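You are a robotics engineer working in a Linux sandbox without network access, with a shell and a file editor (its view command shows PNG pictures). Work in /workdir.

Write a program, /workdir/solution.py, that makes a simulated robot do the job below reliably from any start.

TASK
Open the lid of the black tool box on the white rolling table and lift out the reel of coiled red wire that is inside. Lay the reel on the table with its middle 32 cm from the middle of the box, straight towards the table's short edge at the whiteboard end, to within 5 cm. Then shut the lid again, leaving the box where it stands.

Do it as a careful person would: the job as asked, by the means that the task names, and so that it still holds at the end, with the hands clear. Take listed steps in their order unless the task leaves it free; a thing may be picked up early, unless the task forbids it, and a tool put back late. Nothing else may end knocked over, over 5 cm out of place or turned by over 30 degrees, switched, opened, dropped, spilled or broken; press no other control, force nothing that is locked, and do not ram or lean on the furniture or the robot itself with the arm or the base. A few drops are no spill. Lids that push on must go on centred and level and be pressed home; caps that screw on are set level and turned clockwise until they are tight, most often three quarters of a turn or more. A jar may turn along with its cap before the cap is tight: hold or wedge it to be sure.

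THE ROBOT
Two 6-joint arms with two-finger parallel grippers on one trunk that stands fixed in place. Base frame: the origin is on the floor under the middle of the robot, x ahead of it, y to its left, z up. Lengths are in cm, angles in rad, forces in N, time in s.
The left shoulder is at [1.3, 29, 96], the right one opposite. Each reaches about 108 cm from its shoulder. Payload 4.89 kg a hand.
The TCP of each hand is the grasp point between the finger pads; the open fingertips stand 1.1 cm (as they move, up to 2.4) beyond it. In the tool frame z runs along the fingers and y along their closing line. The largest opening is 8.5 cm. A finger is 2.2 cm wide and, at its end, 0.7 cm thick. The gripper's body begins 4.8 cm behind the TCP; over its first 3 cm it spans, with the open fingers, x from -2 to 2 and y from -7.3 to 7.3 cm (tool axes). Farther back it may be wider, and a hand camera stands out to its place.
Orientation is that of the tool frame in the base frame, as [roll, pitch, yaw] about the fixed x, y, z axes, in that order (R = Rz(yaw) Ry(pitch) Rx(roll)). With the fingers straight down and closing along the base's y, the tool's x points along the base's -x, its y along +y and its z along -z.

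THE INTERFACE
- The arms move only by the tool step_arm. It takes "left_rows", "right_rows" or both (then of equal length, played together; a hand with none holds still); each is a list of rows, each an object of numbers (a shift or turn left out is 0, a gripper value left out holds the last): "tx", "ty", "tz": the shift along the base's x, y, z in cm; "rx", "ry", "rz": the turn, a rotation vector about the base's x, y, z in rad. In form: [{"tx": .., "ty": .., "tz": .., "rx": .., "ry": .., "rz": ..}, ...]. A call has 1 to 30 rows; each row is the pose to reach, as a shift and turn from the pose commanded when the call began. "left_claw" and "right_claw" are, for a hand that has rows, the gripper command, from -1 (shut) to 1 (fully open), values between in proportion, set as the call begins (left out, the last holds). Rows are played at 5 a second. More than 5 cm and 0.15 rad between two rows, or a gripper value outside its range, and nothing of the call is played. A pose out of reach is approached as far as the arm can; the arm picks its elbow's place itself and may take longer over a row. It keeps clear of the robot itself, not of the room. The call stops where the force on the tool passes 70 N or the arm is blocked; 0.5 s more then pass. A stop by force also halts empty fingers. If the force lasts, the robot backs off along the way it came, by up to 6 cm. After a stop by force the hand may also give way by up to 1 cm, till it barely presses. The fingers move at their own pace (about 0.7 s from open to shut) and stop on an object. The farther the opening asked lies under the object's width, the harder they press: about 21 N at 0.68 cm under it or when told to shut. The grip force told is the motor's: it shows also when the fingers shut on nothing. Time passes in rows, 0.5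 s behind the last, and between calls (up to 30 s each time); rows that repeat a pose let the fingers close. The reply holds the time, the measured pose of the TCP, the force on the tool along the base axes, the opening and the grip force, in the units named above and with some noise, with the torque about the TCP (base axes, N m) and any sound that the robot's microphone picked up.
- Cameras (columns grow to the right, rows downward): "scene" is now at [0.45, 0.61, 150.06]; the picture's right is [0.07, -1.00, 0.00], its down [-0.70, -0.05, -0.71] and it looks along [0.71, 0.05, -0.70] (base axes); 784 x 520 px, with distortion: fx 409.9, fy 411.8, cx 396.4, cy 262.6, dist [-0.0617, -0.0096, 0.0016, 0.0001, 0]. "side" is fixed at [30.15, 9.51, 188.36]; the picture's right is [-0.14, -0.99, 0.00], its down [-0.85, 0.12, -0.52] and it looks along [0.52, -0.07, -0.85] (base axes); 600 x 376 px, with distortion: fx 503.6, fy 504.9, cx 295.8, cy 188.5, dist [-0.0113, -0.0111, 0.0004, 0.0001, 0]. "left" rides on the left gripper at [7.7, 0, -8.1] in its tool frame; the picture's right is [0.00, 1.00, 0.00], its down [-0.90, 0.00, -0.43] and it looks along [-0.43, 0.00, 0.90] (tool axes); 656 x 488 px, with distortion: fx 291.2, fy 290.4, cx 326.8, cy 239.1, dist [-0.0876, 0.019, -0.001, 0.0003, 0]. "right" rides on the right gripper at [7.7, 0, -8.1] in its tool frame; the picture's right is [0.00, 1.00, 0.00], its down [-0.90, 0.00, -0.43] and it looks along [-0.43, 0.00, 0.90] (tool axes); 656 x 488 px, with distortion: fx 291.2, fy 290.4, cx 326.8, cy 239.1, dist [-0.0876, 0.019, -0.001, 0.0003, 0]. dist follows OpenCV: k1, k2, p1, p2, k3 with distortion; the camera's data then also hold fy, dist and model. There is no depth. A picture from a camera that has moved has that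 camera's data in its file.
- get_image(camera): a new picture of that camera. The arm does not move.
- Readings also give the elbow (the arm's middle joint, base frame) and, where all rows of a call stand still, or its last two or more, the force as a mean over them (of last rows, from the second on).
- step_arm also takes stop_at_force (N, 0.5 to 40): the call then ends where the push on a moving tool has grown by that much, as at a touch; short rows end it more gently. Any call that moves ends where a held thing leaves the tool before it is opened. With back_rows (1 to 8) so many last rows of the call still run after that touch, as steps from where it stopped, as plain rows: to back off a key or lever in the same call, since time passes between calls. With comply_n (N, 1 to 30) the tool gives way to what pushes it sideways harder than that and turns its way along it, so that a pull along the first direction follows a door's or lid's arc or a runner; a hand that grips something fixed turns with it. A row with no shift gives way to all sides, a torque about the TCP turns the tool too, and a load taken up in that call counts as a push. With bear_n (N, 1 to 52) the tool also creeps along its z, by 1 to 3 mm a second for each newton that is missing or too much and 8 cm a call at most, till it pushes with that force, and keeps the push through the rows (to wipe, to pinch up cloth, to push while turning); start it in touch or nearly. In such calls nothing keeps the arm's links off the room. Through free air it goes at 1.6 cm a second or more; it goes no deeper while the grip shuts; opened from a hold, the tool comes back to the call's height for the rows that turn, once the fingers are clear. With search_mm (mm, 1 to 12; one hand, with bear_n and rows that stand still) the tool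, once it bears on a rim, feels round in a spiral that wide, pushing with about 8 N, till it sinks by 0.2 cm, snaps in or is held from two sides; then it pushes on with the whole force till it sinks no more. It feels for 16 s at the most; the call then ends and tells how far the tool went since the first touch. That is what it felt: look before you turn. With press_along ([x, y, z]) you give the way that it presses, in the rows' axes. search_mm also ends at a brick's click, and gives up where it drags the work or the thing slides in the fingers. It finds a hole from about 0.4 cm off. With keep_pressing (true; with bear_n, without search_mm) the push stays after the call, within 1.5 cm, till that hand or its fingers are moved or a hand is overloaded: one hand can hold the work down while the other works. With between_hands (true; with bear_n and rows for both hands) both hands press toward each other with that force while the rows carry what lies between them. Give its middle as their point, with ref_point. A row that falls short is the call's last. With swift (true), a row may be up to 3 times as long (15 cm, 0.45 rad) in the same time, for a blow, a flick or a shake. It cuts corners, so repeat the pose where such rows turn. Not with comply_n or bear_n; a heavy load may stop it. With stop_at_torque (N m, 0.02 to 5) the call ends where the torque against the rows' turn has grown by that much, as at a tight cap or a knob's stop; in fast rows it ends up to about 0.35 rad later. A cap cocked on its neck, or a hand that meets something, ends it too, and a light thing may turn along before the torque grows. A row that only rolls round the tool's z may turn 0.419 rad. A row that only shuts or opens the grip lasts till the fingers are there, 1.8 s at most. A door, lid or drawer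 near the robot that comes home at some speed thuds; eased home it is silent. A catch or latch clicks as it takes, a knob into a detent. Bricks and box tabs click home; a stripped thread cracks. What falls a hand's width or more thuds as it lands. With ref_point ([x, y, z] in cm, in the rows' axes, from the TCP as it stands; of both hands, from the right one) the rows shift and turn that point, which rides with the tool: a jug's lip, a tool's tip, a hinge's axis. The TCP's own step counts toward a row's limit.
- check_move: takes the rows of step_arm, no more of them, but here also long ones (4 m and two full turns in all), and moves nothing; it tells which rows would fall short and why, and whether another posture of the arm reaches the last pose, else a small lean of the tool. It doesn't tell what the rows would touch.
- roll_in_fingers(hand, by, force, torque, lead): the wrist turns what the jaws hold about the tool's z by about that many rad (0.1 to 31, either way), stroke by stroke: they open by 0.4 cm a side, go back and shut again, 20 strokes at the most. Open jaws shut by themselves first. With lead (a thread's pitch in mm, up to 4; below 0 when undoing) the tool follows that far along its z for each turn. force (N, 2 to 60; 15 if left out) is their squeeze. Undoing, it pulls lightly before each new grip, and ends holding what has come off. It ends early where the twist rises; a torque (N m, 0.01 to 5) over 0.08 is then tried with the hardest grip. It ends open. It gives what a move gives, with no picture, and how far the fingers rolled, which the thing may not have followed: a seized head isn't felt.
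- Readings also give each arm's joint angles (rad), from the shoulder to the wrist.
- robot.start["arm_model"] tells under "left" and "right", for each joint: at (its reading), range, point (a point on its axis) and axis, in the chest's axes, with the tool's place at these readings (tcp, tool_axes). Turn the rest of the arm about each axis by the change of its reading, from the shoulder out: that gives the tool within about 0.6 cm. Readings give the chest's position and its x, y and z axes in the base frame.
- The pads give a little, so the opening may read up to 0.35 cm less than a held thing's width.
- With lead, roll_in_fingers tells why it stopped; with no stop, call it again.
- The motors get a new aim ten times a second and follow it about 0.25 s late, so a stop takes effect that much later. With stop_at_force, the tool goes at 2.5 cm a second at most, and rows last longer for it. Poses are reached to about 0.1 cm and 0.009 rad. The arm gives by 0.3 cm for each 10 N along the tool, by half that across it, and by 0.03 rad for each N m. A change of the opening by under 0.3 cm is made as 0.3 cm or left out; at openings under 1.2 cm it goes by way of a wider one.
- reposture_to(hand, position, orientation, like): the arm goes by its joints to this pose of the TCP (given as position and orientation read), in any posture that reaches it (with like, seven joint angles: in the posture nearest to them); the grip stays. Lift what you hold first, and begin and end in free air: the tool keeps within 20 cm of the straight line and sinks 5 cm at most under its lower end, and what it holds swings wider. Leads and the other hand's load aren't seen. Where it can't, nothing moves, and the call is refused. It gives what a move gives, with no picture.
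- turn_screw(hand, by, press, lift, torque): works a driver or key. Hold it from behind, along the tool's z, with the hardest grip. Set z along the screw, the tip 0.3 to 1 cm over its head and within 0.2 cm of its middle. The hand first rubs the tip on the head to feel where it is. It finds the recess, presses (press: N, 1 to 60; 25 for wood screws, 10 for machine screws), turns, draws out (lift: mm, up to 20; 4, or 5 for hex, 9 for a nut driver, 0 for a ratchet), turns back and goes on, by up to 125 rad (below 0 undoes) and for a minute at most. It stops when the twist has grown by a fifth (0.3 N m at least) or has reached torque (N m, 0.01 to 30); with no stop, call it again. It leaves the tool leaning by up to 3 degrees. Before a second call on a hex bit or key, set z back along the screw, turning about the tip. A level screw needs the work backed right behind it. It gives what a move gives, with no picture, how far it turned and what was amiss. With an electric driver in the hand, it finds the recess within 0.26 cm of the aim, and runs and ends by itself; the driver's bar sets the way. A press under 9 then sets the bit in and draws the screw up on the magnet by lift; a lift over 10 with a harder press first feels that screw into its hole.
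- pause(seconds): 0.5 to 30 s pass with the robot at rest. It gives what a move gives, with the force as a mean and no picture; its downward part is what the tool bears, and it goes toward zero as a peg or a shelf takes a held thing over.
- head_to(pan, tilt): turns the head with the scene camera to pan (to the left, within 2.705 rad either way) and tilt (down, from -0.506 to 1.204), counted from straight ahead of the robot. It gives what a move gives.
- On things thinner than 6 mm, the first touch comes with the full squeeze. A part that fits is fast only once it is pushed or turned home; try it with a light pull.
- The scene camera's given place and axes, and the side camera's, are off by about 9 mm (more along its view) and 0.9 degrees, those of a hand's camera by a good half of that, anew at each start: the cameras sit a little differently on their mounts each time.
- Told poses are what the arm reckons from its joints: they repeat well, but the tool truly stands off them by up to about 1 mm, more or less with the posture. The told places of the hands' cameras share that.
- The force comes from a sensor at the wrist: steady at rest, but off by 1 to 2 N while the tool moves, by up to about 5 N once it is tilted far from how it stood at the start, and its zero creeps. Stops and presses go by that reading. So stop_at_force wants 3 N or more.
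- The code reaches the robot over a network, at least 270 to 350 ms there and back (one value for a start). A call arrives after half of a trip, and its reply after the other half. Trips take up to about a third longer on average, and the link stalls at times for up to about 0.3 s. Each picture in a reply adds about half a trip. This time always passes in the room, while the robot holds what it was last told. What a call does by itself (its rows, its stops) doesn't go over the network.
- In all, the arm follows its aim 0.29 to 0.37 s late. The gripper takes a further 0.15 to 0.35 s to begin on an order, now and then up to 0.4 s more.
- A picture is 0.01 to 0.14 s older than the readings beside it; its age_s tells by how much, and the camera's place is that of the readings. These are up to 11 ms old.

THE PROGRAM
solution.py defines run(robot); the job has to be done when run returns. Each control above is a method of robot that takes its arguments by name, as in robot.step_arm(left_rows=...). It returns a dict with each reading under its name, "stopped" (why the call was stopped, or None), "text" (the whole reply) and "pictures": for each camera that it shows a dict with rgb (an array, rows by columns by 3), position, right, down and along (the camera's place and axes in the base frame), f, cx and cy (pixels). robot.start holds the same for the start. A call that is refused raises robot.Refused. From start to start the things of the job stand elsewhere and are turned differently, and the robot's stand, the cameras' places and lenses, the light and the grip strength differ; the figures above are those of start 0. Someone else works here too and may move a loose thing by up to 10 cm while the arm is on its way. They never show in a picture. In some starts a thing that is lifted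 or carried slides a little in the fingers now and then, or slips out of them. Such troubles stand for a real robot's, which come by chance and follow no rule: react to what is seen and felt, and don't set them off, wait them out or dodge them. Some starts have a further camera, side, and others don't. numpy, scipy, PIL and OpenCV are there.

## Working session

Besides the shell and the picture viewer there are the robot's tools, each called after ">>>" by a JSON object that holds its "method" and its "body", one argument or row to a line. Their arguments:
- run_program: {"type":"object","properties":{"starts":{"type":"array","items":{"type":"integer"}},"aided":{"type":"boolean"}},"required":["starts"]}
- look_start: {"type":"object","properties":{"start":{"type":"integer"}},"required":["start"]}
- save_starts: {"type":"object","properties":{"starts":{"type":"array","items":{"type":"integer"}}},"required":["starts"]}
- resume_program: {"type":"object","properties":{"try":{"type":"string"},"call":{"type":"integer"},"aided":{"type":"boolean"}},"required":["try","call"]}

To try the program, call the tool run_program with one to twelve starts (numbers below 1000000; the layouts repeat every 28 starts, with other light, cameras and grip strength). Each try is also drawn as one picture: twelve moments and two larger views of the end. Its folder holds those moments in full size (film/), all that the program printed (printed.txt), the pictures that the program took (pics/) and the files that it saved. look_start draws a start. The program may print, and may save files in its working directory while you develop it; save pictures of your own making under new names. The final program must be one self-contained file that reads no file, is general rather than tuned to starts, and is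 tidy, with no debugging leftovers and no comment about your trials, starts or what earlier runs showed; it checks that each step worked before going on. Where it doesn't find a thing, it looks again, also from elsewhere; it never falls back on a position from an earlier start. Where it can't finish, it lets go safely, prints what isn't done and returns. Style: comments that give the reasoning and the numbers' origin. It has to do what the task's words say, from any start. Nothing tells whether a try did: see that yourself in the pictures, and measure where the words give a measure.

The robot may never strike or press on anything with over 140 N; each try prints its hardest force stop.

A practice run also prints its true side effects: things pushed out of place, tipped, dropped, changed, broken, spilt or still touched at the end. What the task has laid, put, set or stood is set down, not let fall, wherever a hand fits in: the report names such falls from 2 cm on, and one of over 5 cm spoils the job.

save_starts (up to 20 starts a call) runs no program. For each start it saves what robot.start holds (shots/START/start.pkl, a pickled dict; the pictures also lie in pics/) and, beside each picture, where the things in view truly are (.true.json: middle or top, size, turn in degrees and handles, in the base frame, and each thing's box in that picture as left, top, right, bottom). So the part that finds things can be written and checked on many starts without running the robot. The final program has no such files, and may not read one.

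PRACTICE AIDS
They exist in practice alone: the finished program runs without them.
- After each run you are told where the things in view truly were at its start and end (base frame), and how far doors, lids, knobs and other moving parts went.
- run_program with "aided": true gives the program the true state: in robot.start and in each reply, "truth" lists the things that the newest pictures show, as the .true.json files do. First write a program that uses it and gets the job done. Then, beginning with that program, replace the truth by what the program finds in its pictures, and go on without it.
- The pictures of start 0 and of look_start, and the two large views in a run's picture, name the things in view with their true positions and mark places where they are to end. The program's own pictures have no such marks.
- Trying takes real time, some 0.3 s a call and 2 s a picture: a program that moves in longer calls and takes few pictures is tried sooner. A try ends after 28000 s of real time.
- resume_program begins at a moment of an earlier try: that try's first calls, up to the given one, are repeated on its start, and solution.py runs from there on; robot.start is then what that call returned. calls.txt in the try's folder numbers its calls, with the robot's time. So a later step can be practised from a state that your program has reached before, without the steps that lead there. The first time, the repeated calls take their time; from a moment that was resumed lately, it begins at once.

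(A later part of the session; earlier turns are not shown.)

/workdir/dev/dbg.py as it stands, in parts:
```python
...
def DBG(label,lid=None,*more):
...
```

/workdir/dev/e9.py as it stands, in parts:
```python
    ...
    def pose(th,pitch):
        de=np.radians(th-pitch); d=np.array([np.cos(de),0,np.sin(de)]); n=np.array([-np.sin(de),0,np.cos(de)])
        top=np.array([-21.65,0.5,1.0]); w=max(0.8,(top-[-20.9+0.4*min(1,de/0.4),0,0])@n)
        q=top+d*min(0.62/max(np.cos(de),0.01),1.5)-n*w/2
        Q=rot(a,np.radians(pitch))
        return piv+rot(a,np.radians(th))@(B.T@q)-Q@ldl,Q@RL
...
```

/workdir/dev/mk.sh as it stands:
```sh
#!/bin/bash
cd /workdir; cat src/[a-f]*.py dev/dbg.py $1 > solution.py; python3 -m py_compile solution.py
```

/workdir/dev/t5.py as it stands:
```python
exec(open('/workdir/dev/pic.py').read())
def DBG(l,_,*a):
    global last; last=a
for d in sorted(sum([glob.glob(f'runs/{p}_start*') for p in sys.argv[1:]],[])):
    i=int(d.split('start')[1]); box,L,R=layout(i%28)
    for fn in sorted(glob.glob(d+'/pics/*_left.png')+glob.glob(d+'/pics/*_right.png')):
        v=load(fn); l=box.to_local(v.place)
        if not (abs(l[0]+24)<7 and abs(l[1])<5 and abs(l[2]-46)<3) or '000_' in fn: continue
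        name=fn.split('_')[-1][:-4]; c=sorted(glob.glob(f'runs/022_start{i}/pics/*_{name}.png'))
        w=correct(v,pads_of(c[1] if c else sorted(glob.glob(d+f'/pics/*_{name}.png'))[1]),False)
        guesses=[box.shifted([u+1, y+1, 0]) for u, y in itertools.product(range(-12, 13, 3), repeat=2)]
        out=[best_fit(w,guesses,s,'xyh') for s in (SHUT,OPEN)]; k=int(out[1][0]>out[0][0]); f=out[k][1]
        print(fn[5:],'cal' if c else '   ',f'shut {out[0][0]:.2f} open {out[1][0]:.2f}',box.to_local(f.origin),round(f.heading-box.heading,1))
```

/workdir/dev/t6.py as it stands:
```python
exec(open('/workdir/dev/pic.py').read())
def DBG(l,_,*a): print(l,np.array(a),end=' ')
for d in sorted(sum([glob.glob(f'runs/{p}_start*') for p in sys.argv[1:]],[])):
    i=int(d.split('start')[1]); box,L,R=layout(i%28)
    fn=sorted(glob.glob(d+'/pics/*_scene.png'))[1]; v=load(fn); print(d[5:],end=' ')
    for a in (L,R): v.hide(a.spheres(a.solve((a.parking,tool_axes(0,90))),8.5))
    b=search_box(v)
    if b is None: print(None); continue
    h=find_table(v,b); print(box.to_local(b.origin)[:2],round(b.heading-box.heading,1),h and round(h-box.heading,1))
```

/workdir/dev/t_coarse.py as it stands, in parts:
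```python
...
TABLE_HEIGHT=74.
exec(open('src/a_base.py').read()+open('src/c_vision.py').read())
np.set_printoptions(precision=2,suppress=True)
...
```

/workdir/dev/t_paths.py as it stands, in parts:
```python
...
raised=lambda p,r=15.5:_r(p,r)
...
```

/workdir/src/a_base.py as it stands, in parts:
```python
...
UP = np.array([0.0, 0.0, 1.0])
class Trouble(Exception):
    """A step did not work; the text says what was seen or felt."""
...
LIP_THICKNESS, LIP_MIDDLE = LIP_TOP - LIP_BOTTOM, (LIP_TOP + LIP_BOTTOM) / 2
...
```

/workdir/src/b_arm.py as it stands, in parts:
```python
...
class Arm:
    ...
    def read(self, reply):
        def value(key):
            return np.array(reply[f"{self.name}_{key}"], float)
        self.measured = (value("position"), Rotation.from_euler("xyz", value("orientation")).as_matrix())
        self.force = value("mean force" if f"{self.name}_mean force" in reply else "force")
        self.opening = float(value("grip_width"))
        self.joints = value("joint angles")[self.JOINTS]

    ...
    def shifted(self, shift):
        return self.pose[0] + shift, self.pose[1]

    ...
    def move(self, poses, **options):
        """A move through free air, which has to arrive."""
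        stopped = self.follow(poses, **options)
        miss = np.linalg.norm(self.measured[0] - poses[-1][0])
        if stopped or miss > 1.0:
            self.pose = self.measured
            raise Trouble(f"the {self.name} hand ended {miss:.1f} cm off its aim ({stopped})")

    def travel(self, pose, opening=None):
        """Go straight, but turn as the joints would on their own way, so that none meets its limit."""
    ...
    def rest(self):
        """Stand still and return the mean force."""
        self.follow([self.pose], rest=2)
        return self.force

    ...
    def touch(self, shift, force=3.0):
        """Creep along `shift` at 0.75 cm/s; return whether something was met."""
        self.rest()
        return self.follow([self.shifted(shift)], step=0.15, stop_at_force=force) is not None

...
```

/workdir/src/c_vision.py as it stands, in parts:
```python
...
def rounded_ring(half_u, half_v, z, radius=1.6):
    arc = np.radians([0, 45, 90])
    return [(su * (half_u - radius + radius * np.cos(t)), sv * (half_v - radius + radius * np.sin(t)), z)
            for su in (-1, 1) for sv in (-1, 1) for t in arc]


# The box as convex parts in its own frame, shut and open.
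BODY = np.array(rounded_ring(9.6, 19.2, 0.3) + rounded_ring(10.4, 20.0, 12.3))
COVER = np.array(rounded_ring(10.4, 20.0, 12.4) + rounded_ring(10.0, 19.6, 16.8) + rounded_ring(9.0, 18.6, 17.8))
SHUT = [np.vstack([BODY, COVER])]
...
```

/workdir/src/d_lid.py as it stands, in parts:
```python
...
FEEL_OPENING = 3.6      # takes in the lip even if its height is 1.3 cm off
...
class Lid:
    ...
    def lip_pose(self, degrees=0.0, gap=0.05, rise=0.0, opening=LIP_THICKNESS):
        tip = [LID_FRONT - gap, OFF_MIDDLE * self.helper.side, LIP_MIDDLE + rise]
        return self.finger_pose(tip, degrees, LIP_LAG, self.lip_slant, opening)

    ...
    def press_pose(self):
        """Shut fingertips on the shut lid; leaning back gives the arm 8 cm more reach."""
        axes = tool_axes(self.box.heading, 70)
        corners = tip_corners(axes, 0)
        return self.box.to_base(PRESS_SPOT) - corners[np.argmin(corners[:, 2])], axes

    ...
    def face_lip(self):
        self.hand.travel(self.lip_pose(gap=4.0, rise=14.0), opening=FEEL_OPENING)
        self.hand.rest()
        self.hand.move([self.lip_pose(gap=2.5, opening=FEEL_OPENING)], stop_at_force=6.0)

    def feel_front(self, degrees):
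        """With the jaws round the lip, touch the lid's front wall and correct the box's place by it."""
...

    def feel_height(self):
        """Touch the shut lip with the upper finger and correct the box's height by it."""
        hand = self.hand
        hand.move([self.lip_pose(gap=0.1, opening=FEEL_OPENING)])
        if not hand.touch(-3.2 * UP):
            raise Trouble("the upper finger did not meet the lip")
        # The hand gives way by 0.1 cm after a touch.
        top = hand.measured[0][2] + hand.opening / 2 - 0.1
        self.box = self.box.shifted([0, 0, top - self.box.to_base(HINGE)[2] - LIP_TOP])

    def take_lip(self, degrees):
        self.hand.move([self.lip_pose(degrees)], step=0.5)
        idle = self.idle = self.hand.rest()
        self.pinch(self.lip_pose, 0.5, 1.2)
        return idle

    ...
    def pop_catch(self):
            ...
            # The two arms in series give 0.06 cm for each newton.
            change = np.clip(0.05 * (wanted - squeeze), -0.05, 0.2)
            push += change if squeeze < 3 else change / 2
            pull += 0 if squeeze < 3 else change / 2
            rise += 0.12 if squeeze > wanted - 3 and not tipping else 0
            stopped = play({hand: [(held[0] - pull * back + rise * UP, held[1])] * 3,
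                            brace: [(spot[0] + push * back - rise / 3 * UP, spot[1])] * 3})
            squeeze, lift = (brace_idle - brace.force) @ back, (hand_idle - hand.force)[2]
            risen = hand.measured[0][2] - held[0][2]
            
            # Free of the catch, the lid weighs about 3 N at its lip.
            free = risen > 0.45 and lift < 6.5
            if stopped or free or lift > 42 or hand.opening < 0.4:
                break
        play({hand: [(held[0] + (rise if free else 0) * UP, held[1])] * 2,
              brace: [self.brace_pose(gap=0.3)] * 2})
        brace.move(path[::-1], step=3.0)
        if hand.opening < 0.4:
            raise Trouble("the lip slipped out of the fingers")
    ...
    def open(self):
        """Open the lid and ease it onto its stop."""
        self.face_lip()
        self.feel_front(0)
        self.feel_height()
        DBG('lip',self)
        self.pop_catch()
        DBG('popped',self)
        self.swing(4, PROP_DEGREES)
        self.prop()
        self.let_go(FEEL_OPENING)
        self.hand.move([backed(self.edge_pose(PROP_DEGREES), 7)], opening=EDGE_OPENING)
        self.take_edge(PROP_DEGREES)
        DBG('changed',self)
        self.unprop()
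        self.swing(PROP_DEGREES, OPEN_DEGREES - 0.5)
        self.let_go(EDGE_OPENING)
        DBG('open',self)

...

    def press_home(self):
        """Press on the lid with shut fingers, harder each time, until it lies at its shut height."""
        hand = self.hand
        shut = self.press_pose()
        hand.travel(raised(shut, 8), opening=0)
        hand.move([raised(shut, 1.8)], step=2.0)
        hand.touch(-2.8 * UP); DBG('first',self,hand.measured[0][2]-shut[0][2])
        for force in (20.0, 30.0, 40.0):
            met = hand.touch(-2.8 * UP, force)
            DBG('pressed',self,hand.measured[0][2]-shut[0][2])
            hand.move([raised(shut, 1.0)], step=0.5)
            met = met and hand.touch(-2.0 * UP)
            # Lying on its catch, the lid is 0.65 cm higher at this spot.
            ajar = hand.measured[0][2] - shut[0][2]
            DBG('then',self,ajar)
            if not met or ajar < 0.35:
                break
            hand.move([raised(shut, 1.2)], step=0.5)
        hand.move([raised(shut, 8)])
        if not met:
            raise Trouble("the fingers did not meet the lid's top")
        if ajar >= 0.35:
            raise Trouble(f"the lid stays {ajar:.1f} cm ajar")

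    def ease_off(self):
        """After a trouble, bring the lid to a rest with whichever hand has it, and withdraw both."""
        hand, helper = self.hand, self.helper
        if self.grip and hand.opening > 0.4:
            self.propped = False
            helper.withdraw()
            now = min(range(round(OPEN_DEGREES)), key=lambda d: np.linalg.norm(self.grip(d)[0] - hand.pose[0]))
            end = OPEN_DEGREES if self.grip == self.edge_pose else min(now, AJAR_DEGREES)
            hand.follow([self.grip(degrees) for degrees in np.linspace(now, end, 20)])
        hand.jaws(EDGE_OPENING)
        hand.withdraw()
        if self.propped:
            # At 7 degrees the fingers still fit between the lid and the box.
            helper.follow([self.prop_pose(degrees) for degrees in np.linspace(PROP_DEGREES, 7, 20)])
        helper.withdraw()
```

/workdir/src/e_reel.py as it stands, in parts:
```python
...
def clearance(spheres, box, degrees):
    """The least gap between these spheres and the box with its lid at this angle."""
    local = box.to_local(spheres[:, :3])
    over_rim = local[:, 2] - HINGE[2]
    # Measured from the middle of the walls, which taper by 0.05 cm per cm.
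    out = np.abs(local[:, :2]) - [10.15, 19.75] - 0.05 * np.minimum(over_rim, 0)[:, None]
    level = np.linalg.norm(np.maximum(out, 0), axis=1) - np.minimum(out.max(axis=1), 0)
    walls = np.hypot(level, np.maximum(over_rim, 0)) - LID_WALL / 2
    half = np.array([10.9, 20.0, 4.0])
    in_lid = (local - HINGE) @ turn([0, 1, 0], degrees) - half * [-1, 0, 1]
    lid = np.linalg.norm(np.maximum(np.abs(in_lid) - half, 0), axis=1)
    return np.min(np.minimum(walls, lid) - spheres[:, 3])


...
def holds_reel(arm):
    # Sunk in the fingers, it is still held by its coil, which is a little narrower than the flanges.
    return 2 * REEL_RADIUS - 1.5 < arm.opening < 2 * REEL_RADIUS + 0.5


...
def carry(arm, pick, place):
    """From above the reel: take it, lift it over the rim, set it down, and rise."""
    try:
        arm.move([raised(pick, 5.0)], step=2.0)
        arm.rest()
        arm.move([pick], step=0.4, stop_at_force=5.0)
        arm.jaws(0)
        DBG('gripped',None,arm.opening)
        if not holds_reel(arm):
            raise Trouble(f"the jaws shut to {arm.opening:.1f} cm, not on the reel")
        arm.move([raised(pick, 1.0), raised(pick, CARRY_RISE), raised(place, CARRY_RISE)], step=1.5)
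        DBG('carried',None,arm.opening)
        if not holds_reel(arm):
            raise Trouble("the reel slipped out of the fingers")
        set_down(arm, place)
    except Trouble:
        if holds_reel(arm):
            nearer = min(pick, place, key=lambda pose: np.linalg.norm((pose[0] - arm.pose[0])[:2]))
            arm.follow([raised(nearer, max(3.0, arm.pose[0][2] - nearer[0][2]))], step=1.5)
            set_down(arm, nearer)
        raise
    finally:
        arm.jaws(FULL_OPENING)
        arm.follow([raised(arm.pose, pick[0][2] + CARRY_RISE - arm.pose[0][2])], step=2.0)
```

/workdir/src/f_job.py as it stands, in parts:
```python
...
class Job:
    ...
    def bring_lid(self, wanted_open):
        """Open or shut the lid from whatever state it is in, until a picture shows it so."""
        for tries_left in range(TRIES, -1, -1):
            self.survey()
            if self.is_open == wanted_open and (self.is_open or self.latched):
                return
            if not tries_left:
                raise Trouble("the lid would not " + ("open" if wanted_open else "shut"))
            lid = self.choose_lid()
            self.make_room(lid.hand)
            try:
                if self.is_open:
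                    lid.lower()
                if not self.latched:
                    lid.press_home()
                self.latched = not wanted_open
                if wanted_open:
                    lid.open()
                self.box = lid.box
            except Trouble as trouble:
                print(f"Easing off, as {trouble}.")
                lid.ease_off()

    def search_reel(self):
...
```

```bash
cd /workdir && python3 - <<'E'
import re
p='src/c_vision.py'; s=open(p).read()
s=s.replace("BODY = np.array(rounded_ring(9.6, 19.2, 0.3) + rounded_ring(10.4, 20.0, 12.3))","BODY = np.array(rounded_ring(9.8, 18.7, 0.3) + rounded_ring(10.4, 19.6, 12.3))")
s=s.replace("COVER = np.array(rounded_ring(10.4, 20.0, 12.4) + rounded_ring(10.0, 19.6, 16.8) + rounded_ring(9.0, 18.6, 17.8))","COVER = np.array(rounded_ring(10.4, 19.6, 12.4) + rounded_ring(10.1, 19.5, 16.8) + rounded_ring(9.3, 19.0, 17.8))")
open(p,'w').write(s)
E
python3 dev/t5.py 022 024 020; python3 dev/t6.py 022 024
```

```text
020_start15/pics/009_left.png     shut 0.96 open 0.48 [-0.49  0.12  0.  ] -0.0
020_start15/pics/074_left.png     shut 0.50 open 0.95 [-0.26  0.18  0.  ] 0.1
020_start15/pics/096_left.png     shut 0.51 open 0.98 [-0.21  0.14  0.  ] 0.1
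020_start15/pics/140_left.png     shut 0.97 open 0.48 [-0.4   0.08  0.  ] 0.4
020_start22/pics/009_left.png     shut 0.97 open 0.74 [-0.09 -0.31  0.  ] -0.3
020_start22/pics/072_left.png     shut 0.54 open 0.97 [ 0.08 -0.39  0.  ] -0.1
020_start22/pics/094_left.png     shut 0.59 open 0.96 [ 0.11 -0.37  0.  ] -0.1
020_start22/pics/138_left.png     shut 0.96 open 0.61 [-0.02 -0.27  0.  ] -0.1
020_start27/pics/009_right.png     shut 0.96 open 0.57 [-0.03  0.1   0.  ] 0.2
020_start27/pics/027_right.png     shut 0.97 open 0.49 [1.53 0.07 0.  ] 0.3
020_start27/pics/104_right.png     shut 0.51 open 0.95 [2.02 0.77 0.  ] -0.0
020_start27/pics/141_right.png     shut 0.45 open 0.95 [2.   0.77 0.  ] 0.1
020_start27/pics/176_left.png     shut 0.90 open 0.36 [ 2.11 -0.92  0.  ] 5.8
020_start27/pics/189_right.png     shut 0.85 open 0.50 [ 2.06 -0.88  0.  ] 6.5
020_start27/pics/204_right.png     shut 0.98 open 0.47 [ 2.   -0.43  0.  ] 5.3
020_start27/pics/207_right.png     shut 0.95 open 0.47 [ 2.02 -0.45  0.  ] 5.3
020_start3/pics/009_left.png cal shut 0.93 open 0.60 [-0.19  0.13  0.  ] 0.5
020_start3/pics/069_left.png cal shut 0.50 open 0.93 [-0.04 -0.08  0.  ] -0.0
020_start3/pics/088_left.png cal shut 0.56 open 0.94 [-0.07 -0.09  0.  ] -0.0
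020_start3/pics/107_left.png cal shut 0.57 open 0.94 [-0.07 -0.07  0.  ] 0.0
020_start3/pics/125_left.png cal shut 0.57 open 0.94 [-0.07 -0.06  0.  ] -0.1
020_start3/pics/143_left.png cal shut 0.56 open 0.94 [-0.12 -0.04  0.  ] 0.1
022_start0/pics/014_left.png cal shut 0.98 open 0.54 [-0.59 -0.14  0.  ] 0.2
022_start1/pics/013_left.png cal shut 0.98 open 0.73 [-0.36 -0.32  0.  ] -0.1
022_start10/pics/014_left.png cal shut 0.98 open 0.49 [-0.22 -0.24  0.  ] -0.5
022_start10/pics/018_right.png cal shut 0.96 open 0.53 [-0.17  0.37  0.  ] 0.1
022_start11/pics/014_left.png cal shut 0.97 open 0.71 [-0.27 -0.17  0.  ] -0.7
022_start11/pics/018_right.png cal shut 0.97 open 0.70 [-0.66  0.16  0.  ] -0.5
022_start2/pics/014_left.png cal shut 0.96 open 0.58 [-0.5  -0.01  0.  ] -0.3
022_start3/pics/014_left.png cal shut 0.93 open 0.54 [-0.18  0.17  0.  ] 0.2
022_start4/pics/014_left.png cal shut 0.99 open 0.60 [-0.33  0.34  0.  ] -0.2
022_start5/pics/014_left.png cal shut 0.98 open 0.69 [-0.34 -0.15  0.  ] -0.4
022_start6/pics/014_left.png cal shut 0.90 open 0.67 [ 0.04 -0.14  0.  ] 0.5
022_start7/pics/013_left.png cal shut 0.92 open 0.54 [-0.8  0.3  0. ] 0.6
022_start8/pics/014_left.png cal shut 1.00 open 0.36 [-0.2  -0.11  0.  ] -0.2
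022_start9/pics/014_left.png cal shut 0.90 open 0.67 [-0.24 -0.04  0.  ] -0.3
024_start0/pics/018_left.png cal shut 0.98 open 0.56 [-0.63 -0.18  0.  ] 0.2
024_start0/pics/077_left.png cal shut 0.51 open 0.95 [0.16 0.12 0.  ] 0.0
024_start0/pics/106_left.png cal shut 0.54 open 0.95 [0.1  0.11 0.  ] 0.1
024_start11/pics/017_left.png cal shut 0.97 open 0.51 [-0.3  -0.15  0.  ] -0.6
024_start11/pics/075_left.png cal shut 0.51 open 0.96 [-0.43 -0.46  0.  ] -0.8
024_start11/pics/100_left.png cal shut 0.48 open 0.97 [-0.33 -0.43  0.  ] -0.8
024_start11/pics/145_left.png cal shut 0.95 open 0.54 [-0.58 -0.29  0.  ] -0.7
024_start27/pics/017_left.png     shut 0.96 open 0.39 [-0.27 -0.18  0.  ] 0.2
024_start27/pics/077_right.png     shut 0.51 open 0.98 [0.19 0.13 0.  ] 0.3
024_start27/pics/102_right.png     shut 0.51 open 0.98 [0.2  0.13 0.  ] 0.2
024_start27/pics/147_right.png     shut 0.95 open 0.62 [-0.18  0.09  0.  ] -0.4
024_start3/pics/017_left.png cal shut 0.94 open 0.52 [-0.19  0.12  0.  ] 0.5
024_start3/pics/077_left.png cal shut 0.50 open 0.94 [0.26 0.46 0.  ] 0.4
024_start3/pics/102_left.png cal shut 0.53 open 0.94 [0.22 0.45 0.  ] 0.4
024_start3/pics/147_left.png cal shut 0.93 open 0.67 [-0.85  0.5   0.  ] 1.5
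022_start0 search [ 1.    0.76 73.65] table [ 0.  81.7] [-0.66 -1.46] 0.8 0.8
022_start1 search [ 1.    0.76 74.64] table [ 0.   88.87] [ 1.05 -0.08] -0.0 -0.0
022_start10 search [ 1.    0.8  74.82] table [ 0.   90.72] [-2.75 -1.63] -1.2 -1.2
022_start11 search [ 1.    0.76 75.28] table [ 0.   91.38] [-0.55  0.99] 0.1 0.1
022_start2 search [ 1.    0.71 75.76] table [ 0.   92.38] [0.07 0.64] 0.7 0.7
022_start3 search [ 1.    0.79 76.46] table [-1.   71.48] [-1.03 -0.97] -0.3 -1.3
022_start4 search [ 1.   0.7 74.1] table [ 0.   70.52] [-0.5  -1.83] 0.8 0.8
022_start5 search [ 1.    0.75 74.3 ] table [ 0.   84.35] [ 0.27 -1.17] -0.2 -0.2
022_start6 search [ 1.    0.79 75.76] table [ 0.   87.14] [-1.44  0.98] 1.3 1.3
022_start7 search [ 1.    0.82 77.08] table [ 0.   90.74] [-0.5   0.27] -1.1 -1.1
022_start8 search [ 1.    0.71 73.08] table [ 0.   76.75] [-3.86 -1.41] 1.5 1.5
022_start9 search [ 1.    0.62 75.73] table [ 0.   88.79] [-1.01 -0.12] -0.8 -0.8
024_start0 search [ 1.    0.77 73.73] table [ 0.   79.06] [-0.72 -1.52] 0.8 0.8
024_start11 search [ 1.    0.75 75.32] table [ 0.   91.31] [-0.61  0.99] 0.1 0.1
024_start27 search [ 1.    0.87 76.84] table [ 0.   92.62] [1.36 0.89] 0.3 0.3
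024_start3 search [ 1.    0.77 76.48] table [-1.   72.13] [-1.05 -0.99] -0.2 -1.2
```

```bash
cd /workdir && python3 - <<'E'
p='src/d_lid.py'; s=open(p).read()
old=s[s.index("        hand = self.hand\n        hand.move([self.lip_pose(gap=0.1, opening=FEEL_OPENING)])"):s.index("    def take_lip")]
new='''        hand, centred = self.hand, self.lip_pose(gap=0.1, opening=FEEL_OPENING)
        hand.move([centred])
        if not hand.touch(-3.2 * UP):
            raise Trouble("the upper finger did not meet the lip")
        # The hand gives way by 0.1 cm after a touch.
        sunk = centred[0][2] - hand.measured[0][2] + 0.1
        self.box = self.box.shifted([0, 0, (hand.opening - LIP_THICKNESS) / 2 - sunk])

'''
s=s.replace(old,new)
s=s.replace("            risen = hand.measured[0][2] - held[0][2]\n            \n","            risen = hand.measured[0][2] - held[0][2]\n")
open(p,'w').write(s)
p='src/e_reel.py'; s=open(p).read()
s=s.replace("[10.15, 19.75]","[10.15, 19.35]").replace("half = np.array([10.9, 20.0, 4.0])","half = np.array([10.9, 19.6, 4.0])")
open(p,'w').write(s)
E
dev/mk.sh && echo ok
```

```text
ok
```

>>> {"method": "run_program", "body": {
  "starts": [3,0,21,24],
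  "aided": true
}}

```text
start 3: the program ran to its end; ended at 287 s after 132 calls; force stops 0; side effects: none; picture: runs/025_start3/film.png
truly, at the start (base frame, cm): tool box lid middle [80.7, 8.4, 90.7], turned to -0.0 degrees (shut 0.0, open 105.0); rolling table top top [108.7, 17.2, 74.0], turned -135.0 degrees
truly, at the end (base frame, cm): tool box lid middle [80.6, 8.5, 90.7], turned to -0.0 degrees (shut 0.0, open 105.0); wire reel middle [57.5, -13.9, 75.4], turned -135.0 degrees; rolling table top top [108.7, 17.2, 74.0], turned -135.0 degrees
truly, parts that move: tool box lid turns from 0 (shut) to 105 (open) degrees: -0 at the start, -0 to 105 on the way, -0 at the end
pads 0.52 [ 0.18  0.48 -1.08] 0.0
pads 0.47 [-0.46 -0.15  0.66] 0.0
search 1.0 0.73 76.46
table -1.0 71.64
locate 0.92 0.52
survey [0.72 1.08 0.  ] 0.61 False
lip w 3.6 F [-1.34  1.07  2.  ] angle -0.0 hinge-est [ 0.03 -0.11  0.03] dyaw -0.4
popped w 0.83 F [4.64 1.87 0.12] angle 1.8 hinge-est [ 0.1  -0.18  0.03] dyaw -0.4
propped w 0.83 F [ 1.74 -0.53 -4.8 ] angle 50.8 hinge-est [ 0.03 -0.11  0.03] dyaw -0.4 [ 0.03  0.04 -0.25]
changed w 1.33 F [-0.3   0.22  1.09] angle 50.5 hinge-est [ 0.03 -0.11  0.03] dyaw -0.4
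open w 5.04 F [ 0.7  -0.28 -0.45] angle 105.0 hinge-est [ 0.03 -0.11  0.03] dyaw -0.4
locate 0.55 0.94
survey [-0.3   0.01  0.  ] 0.03 True
reel [ 0.25 -8.1   1.03  1.51  0.34  0.12]
plan left 0 60.0 60.0
reel [ 0.1  -7.95  1.06  1.66  0.35  0.25]
gripped 5.54
carried 5.54
landed True [ 0.06 -0.2   0.11] 5.54
reel [ -0.8  -32.25   0.75   1.8    0.25   0.2 ]
locate 0.54 0.94
survey [-0.06 -0.03  0.  ] 0.08 True
regrip w 1.3 F [1.65 0.32 1.19] angle 105.0 hinge-est [ 0.03 -0.11  0.03] dyaw -0.4
propped w 1.33 F [-0.74  0.79  1.5 ] angle 50.1 hinge-est [-0.04 -0.18  0.03] dyaw -0.4 [-0.06  0.01 -0.43]
before w 3.56 F [-0.39 -0.   -0.85] angle 50.1 hinge-est [-0.04 -0.18  0.03] dyaw -0.4
felt w 3.56 F [-0.74 -0.07 -0.35] angle 50.1 hinge-est [ 0.03 -0.18  0.03] dyaw -0.4
changed w 0.83 F [0.45 0.03 0.37] angle 50.0 hinge-est [ 0.03 -0.18  0.03] dyaw -0.4
ajar w 0.83 F [-1.23 -0.47  1.  ] angle 2.4 hinge-est [-0.04 -0.25  0.03] dyaw -0.4
away w 3.6 F [0.7  0.06 0.16] angle 1.9 hinge-est [-0.04 -0.25  0.03] dyaw -0.4
   >> 264.3 heard: click
first w 0.0 F [ 0.56 -0.22  0.36] angle -0.0 hinge-est [-0.04 -0.25  0.03] dyaw -0.4 0.03
pressed w 0.0 F [ 0.91 -0.3   1.26] angle -0.0 hinge-est [-0.04 -0.25  0.03] dyaw -0.4 0.03
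then w 0.0 F [ 0.41 -0.65  0.66] angle -0.0 hinge-est [-0.04 -0.25  0.03] dyaw -0.4 0.06
locate 0.94 0.55
survey [-0.23 -0.05  0.  ] 0.15 False
reel [ -0.5  -31.95   0.92   1.56   0.31   0.2 ]
The reel lies on its place and the lid is shut.

start 0: the program ran to its end; ended at 284 s after 134 calls; force stops 0; side effects: none; picture: runs/025_start0/film.png
truly, at the start (base frame, cm): tool box lid middle [86.5, 9.6, 90.7], turned to -0.0 degrees (shut 0.0, open 105.0)
truly, at the end (base frame, cm): tool box lid middle [86.7, 9.6, 90.7], turned to -0.0 degrees (shut 0.0, open 105.0); wire reel middle [64.1, -13.7, 75.4], turned -134.0 degrees
truly, parts that move: tool box lid turns from 0 (shut) to 105 (open) degrees: -0 at the start, -0 to 105 on the way, -0 at the end
pads 0.59 [ 0.65 -0.46 -0.8 ] 0.0
pads 0.45 [-0.1  -0.3  -0.44] 0.0
search 1.0 0.79 73.64
table 0.0 80.91
locate 0.98 0.55
survey [-0.03  1.33  0.  ] -0.58 False
lip w 3.55 F [-0.79 -2.9   5.5 ] angle -0.0 hinge-est [-0.01  0.16 -0.31] dyaw -0.2
popped w 0.85 F [-0.07 -0.54  0.86] angle 2.1 hinge-est [ 0.13  0.16 -0.31] dyaw -0.2
propped w 0.85 F [ 2.09 -0.12 -7.59] angle 51.5 hinge-est [-0.15  0.16 -0.31] dyaw -0.2 [-0.02 -0.01 -0.34]
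changed w 1.32 F [ 0.54 -0.13  0.06] angle 51.4 hinge-est [-0.15  0.16 -0.31] dyaw -0.2
open w 5.05 F [-0.27  1.65 -4.11] angle 105.0 hinge-est [ 0.55  0.3  -0.31] dyaw -0.2
locate 0.48 0.92
survey [-0.21  0.33  0.  ] -0.47 True
reel [-0.2  -7.8   0.76  1.38  0.25  0.09]
plan left 0 60.0 60.0
reel [ 0.4  -7.95  1.03  1.73  0.34  0.19]
gripped 5.55
carried 5.55
landed True [ 0.15 -0.15  1.15] 5.55
reel [  0.25 -32.55   0.62   1.53   0.21   0.14]
locate 0.47 0.91
survey [-0.22  0.3   0.  ] -0.45 True
regrip w 1.32 F [2.05 0.61 1.15] angle 105.0 hinge-est [ 0.55  0.3  -0.31] dyaw -0.2
propped w 1.32 F [ 0.26 -3.43  4.8 ] angle 52.2 hinge-est [-0.08  0.23 -0.31] dyaw -0.6 [-0.12  0.08 -0.11]
before w 3.55 F [ 0.69  0.36 -1.03] angle 52.1 hinge-est [-0.08  0.23 -0.31] dyaw -0.6
felt w 3.55 F [ 0.2   0.44 -0.53] angle 52.1 hinge-est [-0.42  0.23 -0.31] dyaw -0.6
changed w 0.85 F [ 1.96 -0.03  1.31] angle 51.8 hinge-est [-0.42  0.23 -0.31] dyaw -0.2
ajar w 0.85 F [-2.3  -2.24  3.7 ] angle 3.3 hinge-est [-0.14  0.23 -0.31] dyaw -0.2
away w 3.6 F [ 0.3  -1.81  3.05] angle 2.3 hinge-est [-0.14  0.23 -0.31] dyaw -0.2
first w 0.0 F [0.24 0.24 0.35] angle 2.1 hinge-est [-0.14  0.23 -0.31] dyaw -0.2 0.32
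   >> 266.0 heard: click
pressed w 0.0 F [0.38 0.38 2.65] angle -0.0 hinge-est [-0.14  0.23 -0.31] dyaw -0.2 -0.31
then w 0.0 F [ 0.24  0.38 -0.25] angle -0.0 hinge-est [-0.14  0.23 -0.31] dyaw -0.2 -0.31
locate 0.96 0.66
survey [-1.04  0.04  0.  ] 0.14 False
reel [  0.4  -31.95   0.42   1.1    0.14   0.23]
The reel lies on its place and the lid is shut.

start 21: the program ran to its end; ended at 274 s after 131 calls; force stops 0; side effects: none; picture: runs/025_start21/film.png
truly, at the start (base frame, cm): tool box lid middle [84.9, -1.0, 90.7], turned to -0.0 degrees (shut 0.0, open 105.0); rolling table top top [98.5, 25.0, 74.0], turned -90.0 degrees
truly, at the end (base frame, cm): tool box lid middle [84.9, -1.1, 90.7], turned to -0.0 degrees (shut 0.0, open 105.0); wire reel middle [85.0, -32.8, 75.4], turned -90.0 degrees; rolling table top top [98.5, 25.0, 74.0], turned -90.0 degrees
truly, parts that move: tool box lid turns from 0 (shut) to 105 (open) degrees: -0 at the start, -0 to 105 on the way, -0 at the end
pads 0.57 [-0.2   0.59  0.41] 0.0
pads 0.53 [ 0.01 -0.35 -0.59] 0.0
search 1.0 0.84 75.91
table 0.0 87.62
locate 0.96 0.52
survey [-0.85 -0.55  0.  ] -0.1 False
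lip w 3.64 F [-1.7 -1.9  0.8] angle -0.0 hinge-est [-0.02 -0.31 -0.11] dyaw 0.1
popped w 0.84 F [5.45 0.62 1.79] angle 1.7 hinge-est [ 0.08 -0.41 -0.11] dyaw 0.1
propped w 0.84 F [ 0.75  5.39 -2.89] angle 50.3 hinge-est [ 0.08 -0.31 -0.11] dyaw 0.1 [ 0.06 -0.08 -0.37]
changed w 1.33 F [-0.22 -0.35 -0.02] angle 50.2 hinge-est [ 0.08 -0.41 -0.11] dyaw 0.1
open w 5.04 F [-0.6   1.66 -1.01] angle 105.0 hinge-est [ 0.08 -0.41 -0.11] dyaw 0.1
locate 0.49 0.97
survey [-0.49 -0.02  0.  ] -0.07 True
reel [-0.05 -8.1   0.56  1.39  0.19  0.1 ]
plan right 0 60.0 60.0
reel [ 0.1  -8.4   0.92  1.83  0.31  0.1 ]
gripped 5.6
carried 5.6
landed True [0.07 0.   0.01] 5.6
reel [ -0.05 -32.25   0.89   1.8    0.3    0.12]
locate 0.52 0.95
survey [-0.34  0.01  0.  ] -0.13 True
regrip w 1.33 F [1.01 0.48 1.25] angle 105.0 hinge-est [ 0.08 -0.41 -0.11] dyaw 0.1
propped w 1.33 F [ 2.95 -1.4  -0.76] angle 50.1 hinge-est [ 0.08 -0.41 -0.11] dyaw 0.1 [-0.    0.07 -0.39]
before w 3.57 F [ 0.31  0.02 -0.44] angle 50.1 hinge-est [ 0.08 -0.41 -0.11] dyaw 0.1
felt w 3.57 F [-0.49  1.22 -0.14] angle 50.1 hinge-est [-0.02 -0.41 -0.11] dyaw 0.1
changed w 0.84 F [-0.55  0.11 -0.1 ] angle 50.1 hinge-est [-0.02 -0.41 -0.11] dyaw 0.1
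ajar w 0.84 F [-1.69 -1.03  1.17] angle 2.7 hinge-est [-0.22 -0.41 -0.11] dyaw 0.1
away w 3.6 F [ 1.42 -1.36  0.21] angle 2.2 hinge-est [-0.12 -0.41 -0.11] dyaw 0.1
first w 0.0 F [1.52 0.14 0.81] angle 1.9 hinge-est [-0.12 -0.41 -0.11] dyaw 0.1 0.55
   >> 255.3 heard: click
pressed w 0.0 F [0.92 0.04 0.81] angle -0.0 hinge-est [-0.12 -0.41 -0.11] dyaw 0.1 -0.02
then w 0.0 F [ 1.32 -0.16  0.11] angle -0.0 hinge-est [-0.12 -0.41 -0.11] dyaw 0.1 -0.03
locate 0.97 0.56
survey [-0.59 -0.05  0.  ] -0.24 False
reel [  0.1  -31.2    0.61   0.84   0.2    0.24]
The reel lies on its place and the lid is shut.

start 24: the program ran to its end; ended at 285 s after 131 calls; force stops 0; side effects: none; picture: runs/025_start24/film.png
truly, at the start (base frame, cm): tool box lid middle [84.9, 3.2, 90.7], turned to -0.0 degrees (shut 0.0, open 105.0); rolling table top top [98.5, 29.2, 74.0], turned -90.0 degrees
truly, at the end (base frame, cm): tool box lid middle [84.9, 3.2, 90.7], turned to -0.0 degrees (shut 0.0, open 105.0); wire reel middle [84.8, -28.8, 75.4], turned -90.0 degrees; rolling table top top [98.5, 29.2, 74.0], turned -90.0 degrees
truly, parts that move: tool box lid turns from 0 (shut) to 105 (open) degrees: -0 at the start, -0 to 105 on the way, -0 at the end
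pads 0.59 [-0.03  0.38  0.77] 0.0
pads 0.59 [-0.12 -0.34  0.69] 0.0
search 1.0 0.85 75.15
table 0.0 93.34
locate 0.94 0.61
survey [-2.01  1.14  0.  ] 0.73 False
lip w 3.56 F [-2.61 -1.18 -2.2 ] angle -0.0 hinge-est [ 0.    0.1  -0.27] dyaw -0.4
popped w 0.85 F [4.06 1.16 0.21] angle 2.1 hinge-est [ 0.2   0.1  -0.27] dyaw -0.4
propped w 0.85 F [ 3.52 -2.88 -1.8 ] angle 50.4 hinge-est [ 0.1   0.1  -0.27] dyaw -0.4 [-0.01  0.02 -0.53]
changed w 1.31 F [ 0.84  0.14 -0.16] angle 50.5 hinge-est [ 0.1   0.1  -0.27] dyaw -0.4
open w 5.04 F [ 1.84 -0.74  0.92] angle 105.0 hinge-est [ 0.1   0.1  -0.27] dyaw -0.4
locate 0.54 0.77
survey [-0.44 -0.03  0.  ] 0.2 True
reel [ 0.1  -8.1   1.64  1.9   0.55  0.12]
plan right -8 270.0 270.0
reel [ 0.1  -7.8   0.73  1.92  0.24  0.2 ]
gripped 5.6
carried 5.6
landed True [0.05 0.01 0.02] 5.6
reel [ -0.35 -31.65   1.1    1.64   0.37   0.17]
locate 0.53 0.77
survey [-0.43 -0.04  0.  ] 0.25 True
regrip w 1.28 F [-1.1   0.21  0.17] angle 105.0 hinge-est [ 0.1   0.1  -0.27] dyaw -0.4
propped w 1.31 F [-1.48  3.07 -2.14] angle 50.7 hinge-est [-0.1   0.1  -0.27] dyaw -0.4 [-0.06 -0.02 -0.44]
before w 3.64 F [1.15 0.44 0.37] angle 50.7 hinge-est [-0.1   0.1  -0.27] dyaw -0.4
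felt w 3.64 F [0.26 0.95 1.37] angle 50.7 hinge-est [-0.28  0.1  -0.27] dyaw -0.4
changed w 0.85 F [-0.12  0.13  0.04] angle 50.7 hinge-est [-0.28  0.1  -0.27] dyaw -0.4
ajar w 0.85 F [-4.54  1.13 -1.19] angle 2.9 hinge-est [-0.18  0.1  -0.27] dyaw 0.1
away w 3.6 F [-1.67  0.6  -1.73] angle 2.2 hinge-est [-0.18  0.1  -0.27] dyaw 0.1
first w 0.0 F [0.54 1.99 1.37] angle 1.9 hinge-est [-0.18  0.1  -0.27] dyaw 0.1 0.44
   >> 265.8 heard: click
pressed w 0.0 F [0.24 0.69 1.37] angle -0.0 hinge-est [-0.18  0.1  -0.27] dyaw 0.1 -0.18
then w 0.0 F [-0.16  1.39  0.57] angle -0.0 hinge-est [-0.18  0.1  -0.27] dyaw 0.1 -0.15
locate 0.94 0.65
survey [-0.57 -0.05  0.  ] 0.39 False
reel [ -0.35 -31.65   1.18   1.54   0.39   0.2 ]
The reel lies on its place and the lid is shut.
```

```bash
cd /workdir && python3 - <<'E'
p='src/d_lid.py'; s=open(p).read()
old=s[s.index("    def feel_height(self):"):s.index("    def take_lip")]
new='''    def feel_top(self, force=3.0):
        """From close above, touch or press the lid's top; return how far it lies over its shut height."""
        hand, shut = self.hand, self.press_pose()
        met = hand.touch((shut[0][2] - 1.5 - hand.pose[0][2]) * UP, force)
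        height = hand.measured[0][2] - shut[0][2]
        if not met:
            raise Trouble("the fingers did not meet the lid's top")
        hand.move([raised(shut, height + 1.0)], step=0.5)
        return height

    def face_top(self):
        self.hand.travel(raised(self.press_pose(), 8), opening=0)
        self.hand.move([raised(self.press_pose(), 2.0)], step=2.0)

'''
s=s.replace(old,new)
s=s.replace('''        self.face_lip()
        self.feel_front(0)
        self.feel_height()
''','''        self.face_top()
        self.box = self.box.shifted([0, 0, self.feel_top()])
        self.hand.move([raised(self.press_pose(), 8)])
        self.face_lip()
        self.feel_front(0)
''')
old=s[s.index("    def press_home(self):"):s.index("    def ease_off")]
new='''    def press_home(self):
        """Press on the lid, harder each time, until it stays at the height that it had when shut."""
        self.face_top()
        for force in (20.0, 30.0, 40.0):
            self.feel_top(force)
            ajar = self.feel_top()
            DBG('then',self,ajar)
            # Lying on its catch, the lid is 0.65 cm higher at this spot.
            if ajar < 0.3:
                self.hand.move([raised(self.press_pose(), 8)])
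                return
        raise Trouble(f"the lid stays {ajar:.1f} cm ajar")

'''
s=s.replace(old,new)
open(p,'w').write(s)
p='src/f_job.py'; s=open(p).read()
s=s.replace('''                    lid.open()
                self.box = lid.box
            except Trouble as trouble:
                print(f"Easing off, as {trouble}.")
                lid.ease_off()
''','''                    lid.open()
            except Trouble as trouble:
                print(f"Easing off, as {trouble}.")
                lid.ease_off()
            self.box = lid.box
''')
open(p,'w').write(s)
E
ls runs/020_start27 runs/025_start0/pics; cat runs/020_start27/printed.txt | tail -50; cat dev/t7.py; cat dev/t_paths.py
```

```text
runs/020_start27:
calls.txt
film
film.png
pics
printed.txt
solution.py

runs/025_start0/pics:
000_left.json
000_left.png
000_right.json
000_right.png
000_scene.json
000_scene.png
000_side.json
000_side.png
003_left.json
003_left.png
008_right.json
008_right.png
012_scene.json
012_scene.png
017_left.json
017_left.png
032_side.json
032_side.png
050_side.json
050_side.png
058_side.json
058_side.png
067_side.json
067_side.png
075_side.json
075_side.png
080_left.json
080_left.png
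085_left.json
085_left.png
102_left.json
102_left.png
107_left.json
107_left.png
114_side.json
114_side.png
122_side.json
122_side.png
126_side.json
126_side.png
131_side.json
131_side.png
135_side.json
135_side.png
140_side.json
140_side.png
144_side.json
144_side.png
150_side.json
150_side.png
153_side.json
153_side.png
157_side.json
157_side.png
163_left.json
163_left.png
pressed w 0.0 F [-1.81 -0.13  3.4 ] 0.11197217336865606
then w 0.0 F [-0.2   0.11  1.2 ] 0.12197217336864696
   >> the right forearm leant on something, up to 36 N ['the right forearm leant on something, up to 36 N', 'stopped in row 13 (right hand)']
lip w 3.59 F [-1.71 -0.14 -0.2 ]
popped w 0.8 F [ 3.35 -1.78 -1.66]
propped w 0.8 F [ 0.18 -1.98 -0.75] [ 0.    0.03 -0.43]
changed w 1.36 F [0.57 0.12 0.1 ]
open w 5.08 F [ 0.6  -0.13  1.2 ]
locate 0.44052901357974644 0.627392053604126
survey [-0.4   1.55  0.  ] -2.1954440658287235 True
table -2.0 56.56971
reel [ 0.1  -6.75  0.86  1.83  0.29  0.09]
plan right 8 60.0 60.0
reel [ 1.   -6.15  1.45  1.71  0.48  0.19]
gripped 5.61
   >> heard: thud ['heard', 'stopped in row 28 (right hand)']
landed True [-0.02 -0.06  0.15] 0.0
Looking for the reel again, as the right hand ended 2.1 cm off its aim (stopped in row 28 (right hand): the held thing left the tool; the commanded pose is now the measured one).
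reel [ -0.05 -28.05   1.53   2.21   0.51   0.24]
plan right 0 60.0 60.0
reel [  0.1  -28.05   0.66   1.81   0.22   0.13]
gripped 5.56
carried 5.56
landed True [0.06 0.01 0.07] 5.56
reel [ -0.35 -32.55   0.74   1.82   0.25   0.11]
locate 0.4675445189842811 0.6298629605040258
survey [1.07 1.64 0.  ] 2.759627190844999 True
regrip w 1.11 F [-0.39  0.08 -0.01]
propped w 1.32 F [-4.48  7.38  5.48] [-0.13 -0.06 -1.09]
before w 3.63 F [ 1.39 -0.98 -0.34]
felt w 3.63 F [ 1.18 -1.06 -0.44]
changed w 1.01 F [-0.64 -0.11  0.03]
ajar w 0.97 F [-5.02  1.53 -0.25]
away w 3.59 F [-2.37  1.74 -0.69]
Easing off, as the left arm cannot reach [ 81.  -1. 102.].
locate 0.5223518654152199 0.5705658594767252
survey [-2.19 -0.87  0.  ] -0.3373921707314711 True
Easing off, as the jaws shut to 0.0 cm, which does not fit the lid.
locate 0.5910658544423629 0.4834885199864705
survey [0.8  0.69 0.  ] -2.5242026703164826 False
first w 0.0 F [ 0.06 -0.51  1.7 ] 0.8969721733686384
   >> heard: click ['stopped in row 14 (right hand)']
pressed w 0.0 F [0. 0. 2.] 0.13697217336863332
then w 0.0 F [-0.79  0.16  0.8 ] 0.14697217336863844
locate 0.6430904621980629 0.48577197392781574
survey [0.71 0.25 0.  ] -1.2959267066457292 False
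table 26.0 42.948246
table -3.0 45.68605
reel [ -1.55 -34.35   1.13   1.64   0.38   0.62]
The reel lies on its place and the lid is shut.
exec(open('/workdir/dev/pic.py').read())
ims=[]
for i,d,k in ((0,'024_start0',3),(0,'024_start0',4),(3,'024_start3',3),(11,'024_start11',3)):
    box,L,R=layout(i); fs=sorted(glob.glob(f'runs/{d}/pics/*_left.png')); w=correct(load(fs[k]),pads_of(fs[1]),False)
    guesses=[box.shifted([u, y, 0]) for u, y in itertools.product(range(-12, 13, 3), repeat=2)]
    c,f=best_fit(w,guesses,OPEN,'xyh'); print(fs[k],c,box.to_local(f.origin),f.heading-box.heading,outline_contrast(w,box,OPEN,.7))
    ims.append(draw(w,[(box,OPEN,(0,255,0)),(f,OPEN,(255,0,0))],1.4))
Image.fromarray(np.vstack([np.hstack(ims[:2]),np.hstack(ims[2:])])).save('dev/v.png')
__name__='x'
exec(open('/workdir/dev/t_brace.py').read())
def lidd(l,deg):
    p=(l-HINGE)@turn([0,1,0],deg)
    d=slab(p,[-21,-20,0],[0,20,5.5])
    return np.minimum(d,slab(p,[-12,-9,5],[-9,9,8.5]))
def bodyd(l): return np.maximum(boxd(l),l[:,2]-12.3)
S=dict(deg=0,label='')
LOG=[]
def fake_play(paths,**o):
    for arm,poses in paths.items():
        other=[a for a in ARMS if a is not arm][0]; O=other.spheres(other.joints,other.opening)
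        op=o.get(arm.name+'_claw'); 
        if op is not None: arm.opening=(op+1)/2*8.5
        m=dict(q=9,lim=9,dq=0,box=99,tab=99,clut=99,lid=99,other=99,trunk=99)
        for k,p in enumerate(poses):
            q=solve_any(arm,p,arm.joints)
            if q is None: m['q']=-1; continue
            m['dq']=max(m['dq'],np.abs(q-arm.joints).max()); arm.joints=q
            m['lim']=min(m['lim'],(q-arm.limits[:,0]).min(),(arm.limits[:,1]-q).min())
            B=arm.spheres(q,arm.opening); l=box.to_local(B[:,:3]); r=B[:,3]
            m['q']=min(m['q'],q[2],q[4]); m['box']=min(m['box'],(bodyd(l)-r).min()); m['tab']=min(m['tab'],(slab(l,[-24.5,-50,-10],[52,102,0])-r).min())
            m['clut']=min(m['clut'],(slab(l,[-22,21,0],[50,99,5])-r).min())
            m['lid']=min(m['lid'],(lidd(l,S['deg'])-r).min()); m['other']=min(m['other'],pair(B,O))
        arm.pose=arm.measured=poses[-1]
        LOG.append((S['label'],arm.name,len(poses),m))
def solve_any(self,pose,joints):
    for _ in range(60):
        (place, axes), points, spins = self.forward(joints)
        miss = np.r_[pose[0] - place, 30 * rotvec(pose[1] @ axes.T)]
        if np.linalg.norm(miss) < 0.03: return joints
        jacobian = np.vstack([np.cross(spins, place - points).T, 30 * spins.T])
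        step = jacobian.T @ np.linalg.solve(jacobian @ jacobian.T + np.eye(6), miss)
        joints = joints + step * min(1, 0.2 / np.abs(step).max())
play=fake_play
_r=raised
raised=lambda p,r=15.5:_r(p,r)
def jump(arm,pose,op): arm.pose=arm.measured=pose; arm.joints=arm.solve(pose); arm.opening=op
def step(label,f,deg=None):
    S['label']=label
    if deg is not None: S['deg']=deg
    f()
ALL={}
for i in map(int,sys.argv[1:]):
    box,L,R=layout(i); ARMS=[L,R]; LOG.clear()
    job=Job(L.robot); job.arms=ARMS; job.box=box
    lid=job.choose_lid(); H,P=lid.hand,lid.helper
    cam=lambda k=0,looks=BOX_LOOKS: camera_pose(box.to_base(looks[k][0]),box.to_base(looks[k][1]),box.heading)
    step('park',lambda:job.make_room(None),0)
    step('look',lambda:H.travel(cam(),8.5))
    step('face',lambda:H.travel(lid.lip_pose(gap=4.0, rise=14.0),3.6))
    step('face2',lambda:H.move([lid.lip_pose(gap=2.5,opening=3.6),lid.lip_pose(gap=0,rise=-1.5,opening=3.6)]))
    step('swing',lambda:H.move([lid.lip_pose(d) for d in range(0,51,5)]),105); S['deg']=0
    jump(H,lid.lip_pose(),.8)
    path=[backed(lid.brace_pose(gap=4.0, aside=8.0), 12, 12), backed(lid.brace_pose(gap=2.0, aside=4.0), 6, 2),lid.brace_pose(1,4),lid.brace_pose(1)]
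    step('brace',lambda:P.travel(path[0],0))
    step('brace2',lambda:P.move(path[1:])); jump(P,path[0],0)
    jump(H,lid.lip_pose(50),.8); u=lid.prop_pose(gap=1.5)
    step('prop',lambda:P.travel(backed(u,10),0),50)
    step('prop2',lambda:P.move([u])); jump(P,lid.prop_pose(),0)
    jump(H,backed(lid.lip_pose(50),7),3.6)
    step('change',lambda:H.move([backed(lid.edge_pose(50),7)],opening=5))
    jump(H,lid.edge_pose(50),1.3); jump(P,backed(u,10),0)
    step('edge',lambda:H.move([lid.edge_pose(d) for d in range(50,106,5)]),0); S['deg']=50; jump(H,lid.edge_pose(50),1.3)
    step('unprop',P.park)
    jump(H,backed(lid.edge_pose(105),7),5)
    step('look open',lambda:H.travel(cam(),8.5),105)
    reel=box.to_base([0,-8,.4]); goal=box.to_base(GOAL)
    arm,lean,h0,h1=plan_carry(ARMS,reel,goal,box,105)
    step('room',lambda:job.make_room(arm))
    step('to reel',lambda:arm.travel(raised(reel_pose(reel,h0,lean)),8.5))
    step('pick',lambda:arm.move([reel_pose(reel,h0,lean)]))
    step('carry',lambda:arm.move([raised(reel_pose(reel,h0,lean)),raised(reel_pose(goal,h1,lean))],opening=5.6))
    step('place',lambda:arm.move([reel_pose(goal,h1,lean),raised(reel_pose(goal,h1,lean))],opening=8.5))
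    step('room2',lambda:job.make_room(H))
    step('look open2',lambda:H.travel(cam(),8.5))
    step('to edge',lambda:H.travel(backed(lid.edge_pose(105),10),5))
    jump(H,lid.edge_pose(50),1.3)
    step('prop b',lambda:P.travel(backed(u,10),0),50)
    jump(H,lid.lip_pose(50),.8)
    step('unprop b',P.park)
    jump(H,lid.lip_pose(gap=4.0, rise=14.0),3.6)
    shut=lid.press_pose()
    step('to press',lambda:H.travel(raised(shut,8),0),2)
    jump(H,raised(shut,8),0)
    step('look shut',lambda:H.travel(cam(),8.5),0)
    step('end',H.park)
    print(i,box.origin[:2],round(box.heading),H.name,lid.lip_slant,arm.name,lean,h0-box.heading,h1-box.heading,flush=True)
    for label,name,n,m in LOG:
        bad=m['q']<.22 or m['lim']<.05 or m['dq']>.5 or min(m[k] for k in ('box','tab','clut','lid','other'))<3
        for k in dict(pick=['box','tab'],carry=['box'],place=['tab'],prop2=['lid'],face2=['box','lid'],swing=['box','lid'],brace2=['lid']).get(label,[]): m[k]=99
        bad=m['q']<.25 or m['lim']<.05 or m['dq']>.5 or min(m[k] for k in ('box','tab','clut','lid','other'))<3
        if bad: print('    ',label,name,n,' '.join(f'{k} {v:.2f}' for k,v in m.items() if v<3))
```

```bash
cd /workdir && python3 - <<'E'
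p='src/d_lid.py'; s=open(p).read()
s=s.replace('''        self.hand.move([raised(self.press_pose(), 2.0)], step=2.0)
''','''        self.hand.rest()
        self.hand.move([raised(self.press_pose(), 2.0)], stop_at_force=6.0)
''')
open(p,'w').write(s)
p='src/e_reel.py'; s=open(p).read()
s=s.replace('''    except Trouble:
        if holds_reel(arm):
''','''    except Trouble:
        arm.rest()      # the jaws need a moment to shut on nothing
        if holds_reel(arm):
''')
open(p,'w').write(s)
E
dev/mk.sh && echo ok
```

```text
ok
```

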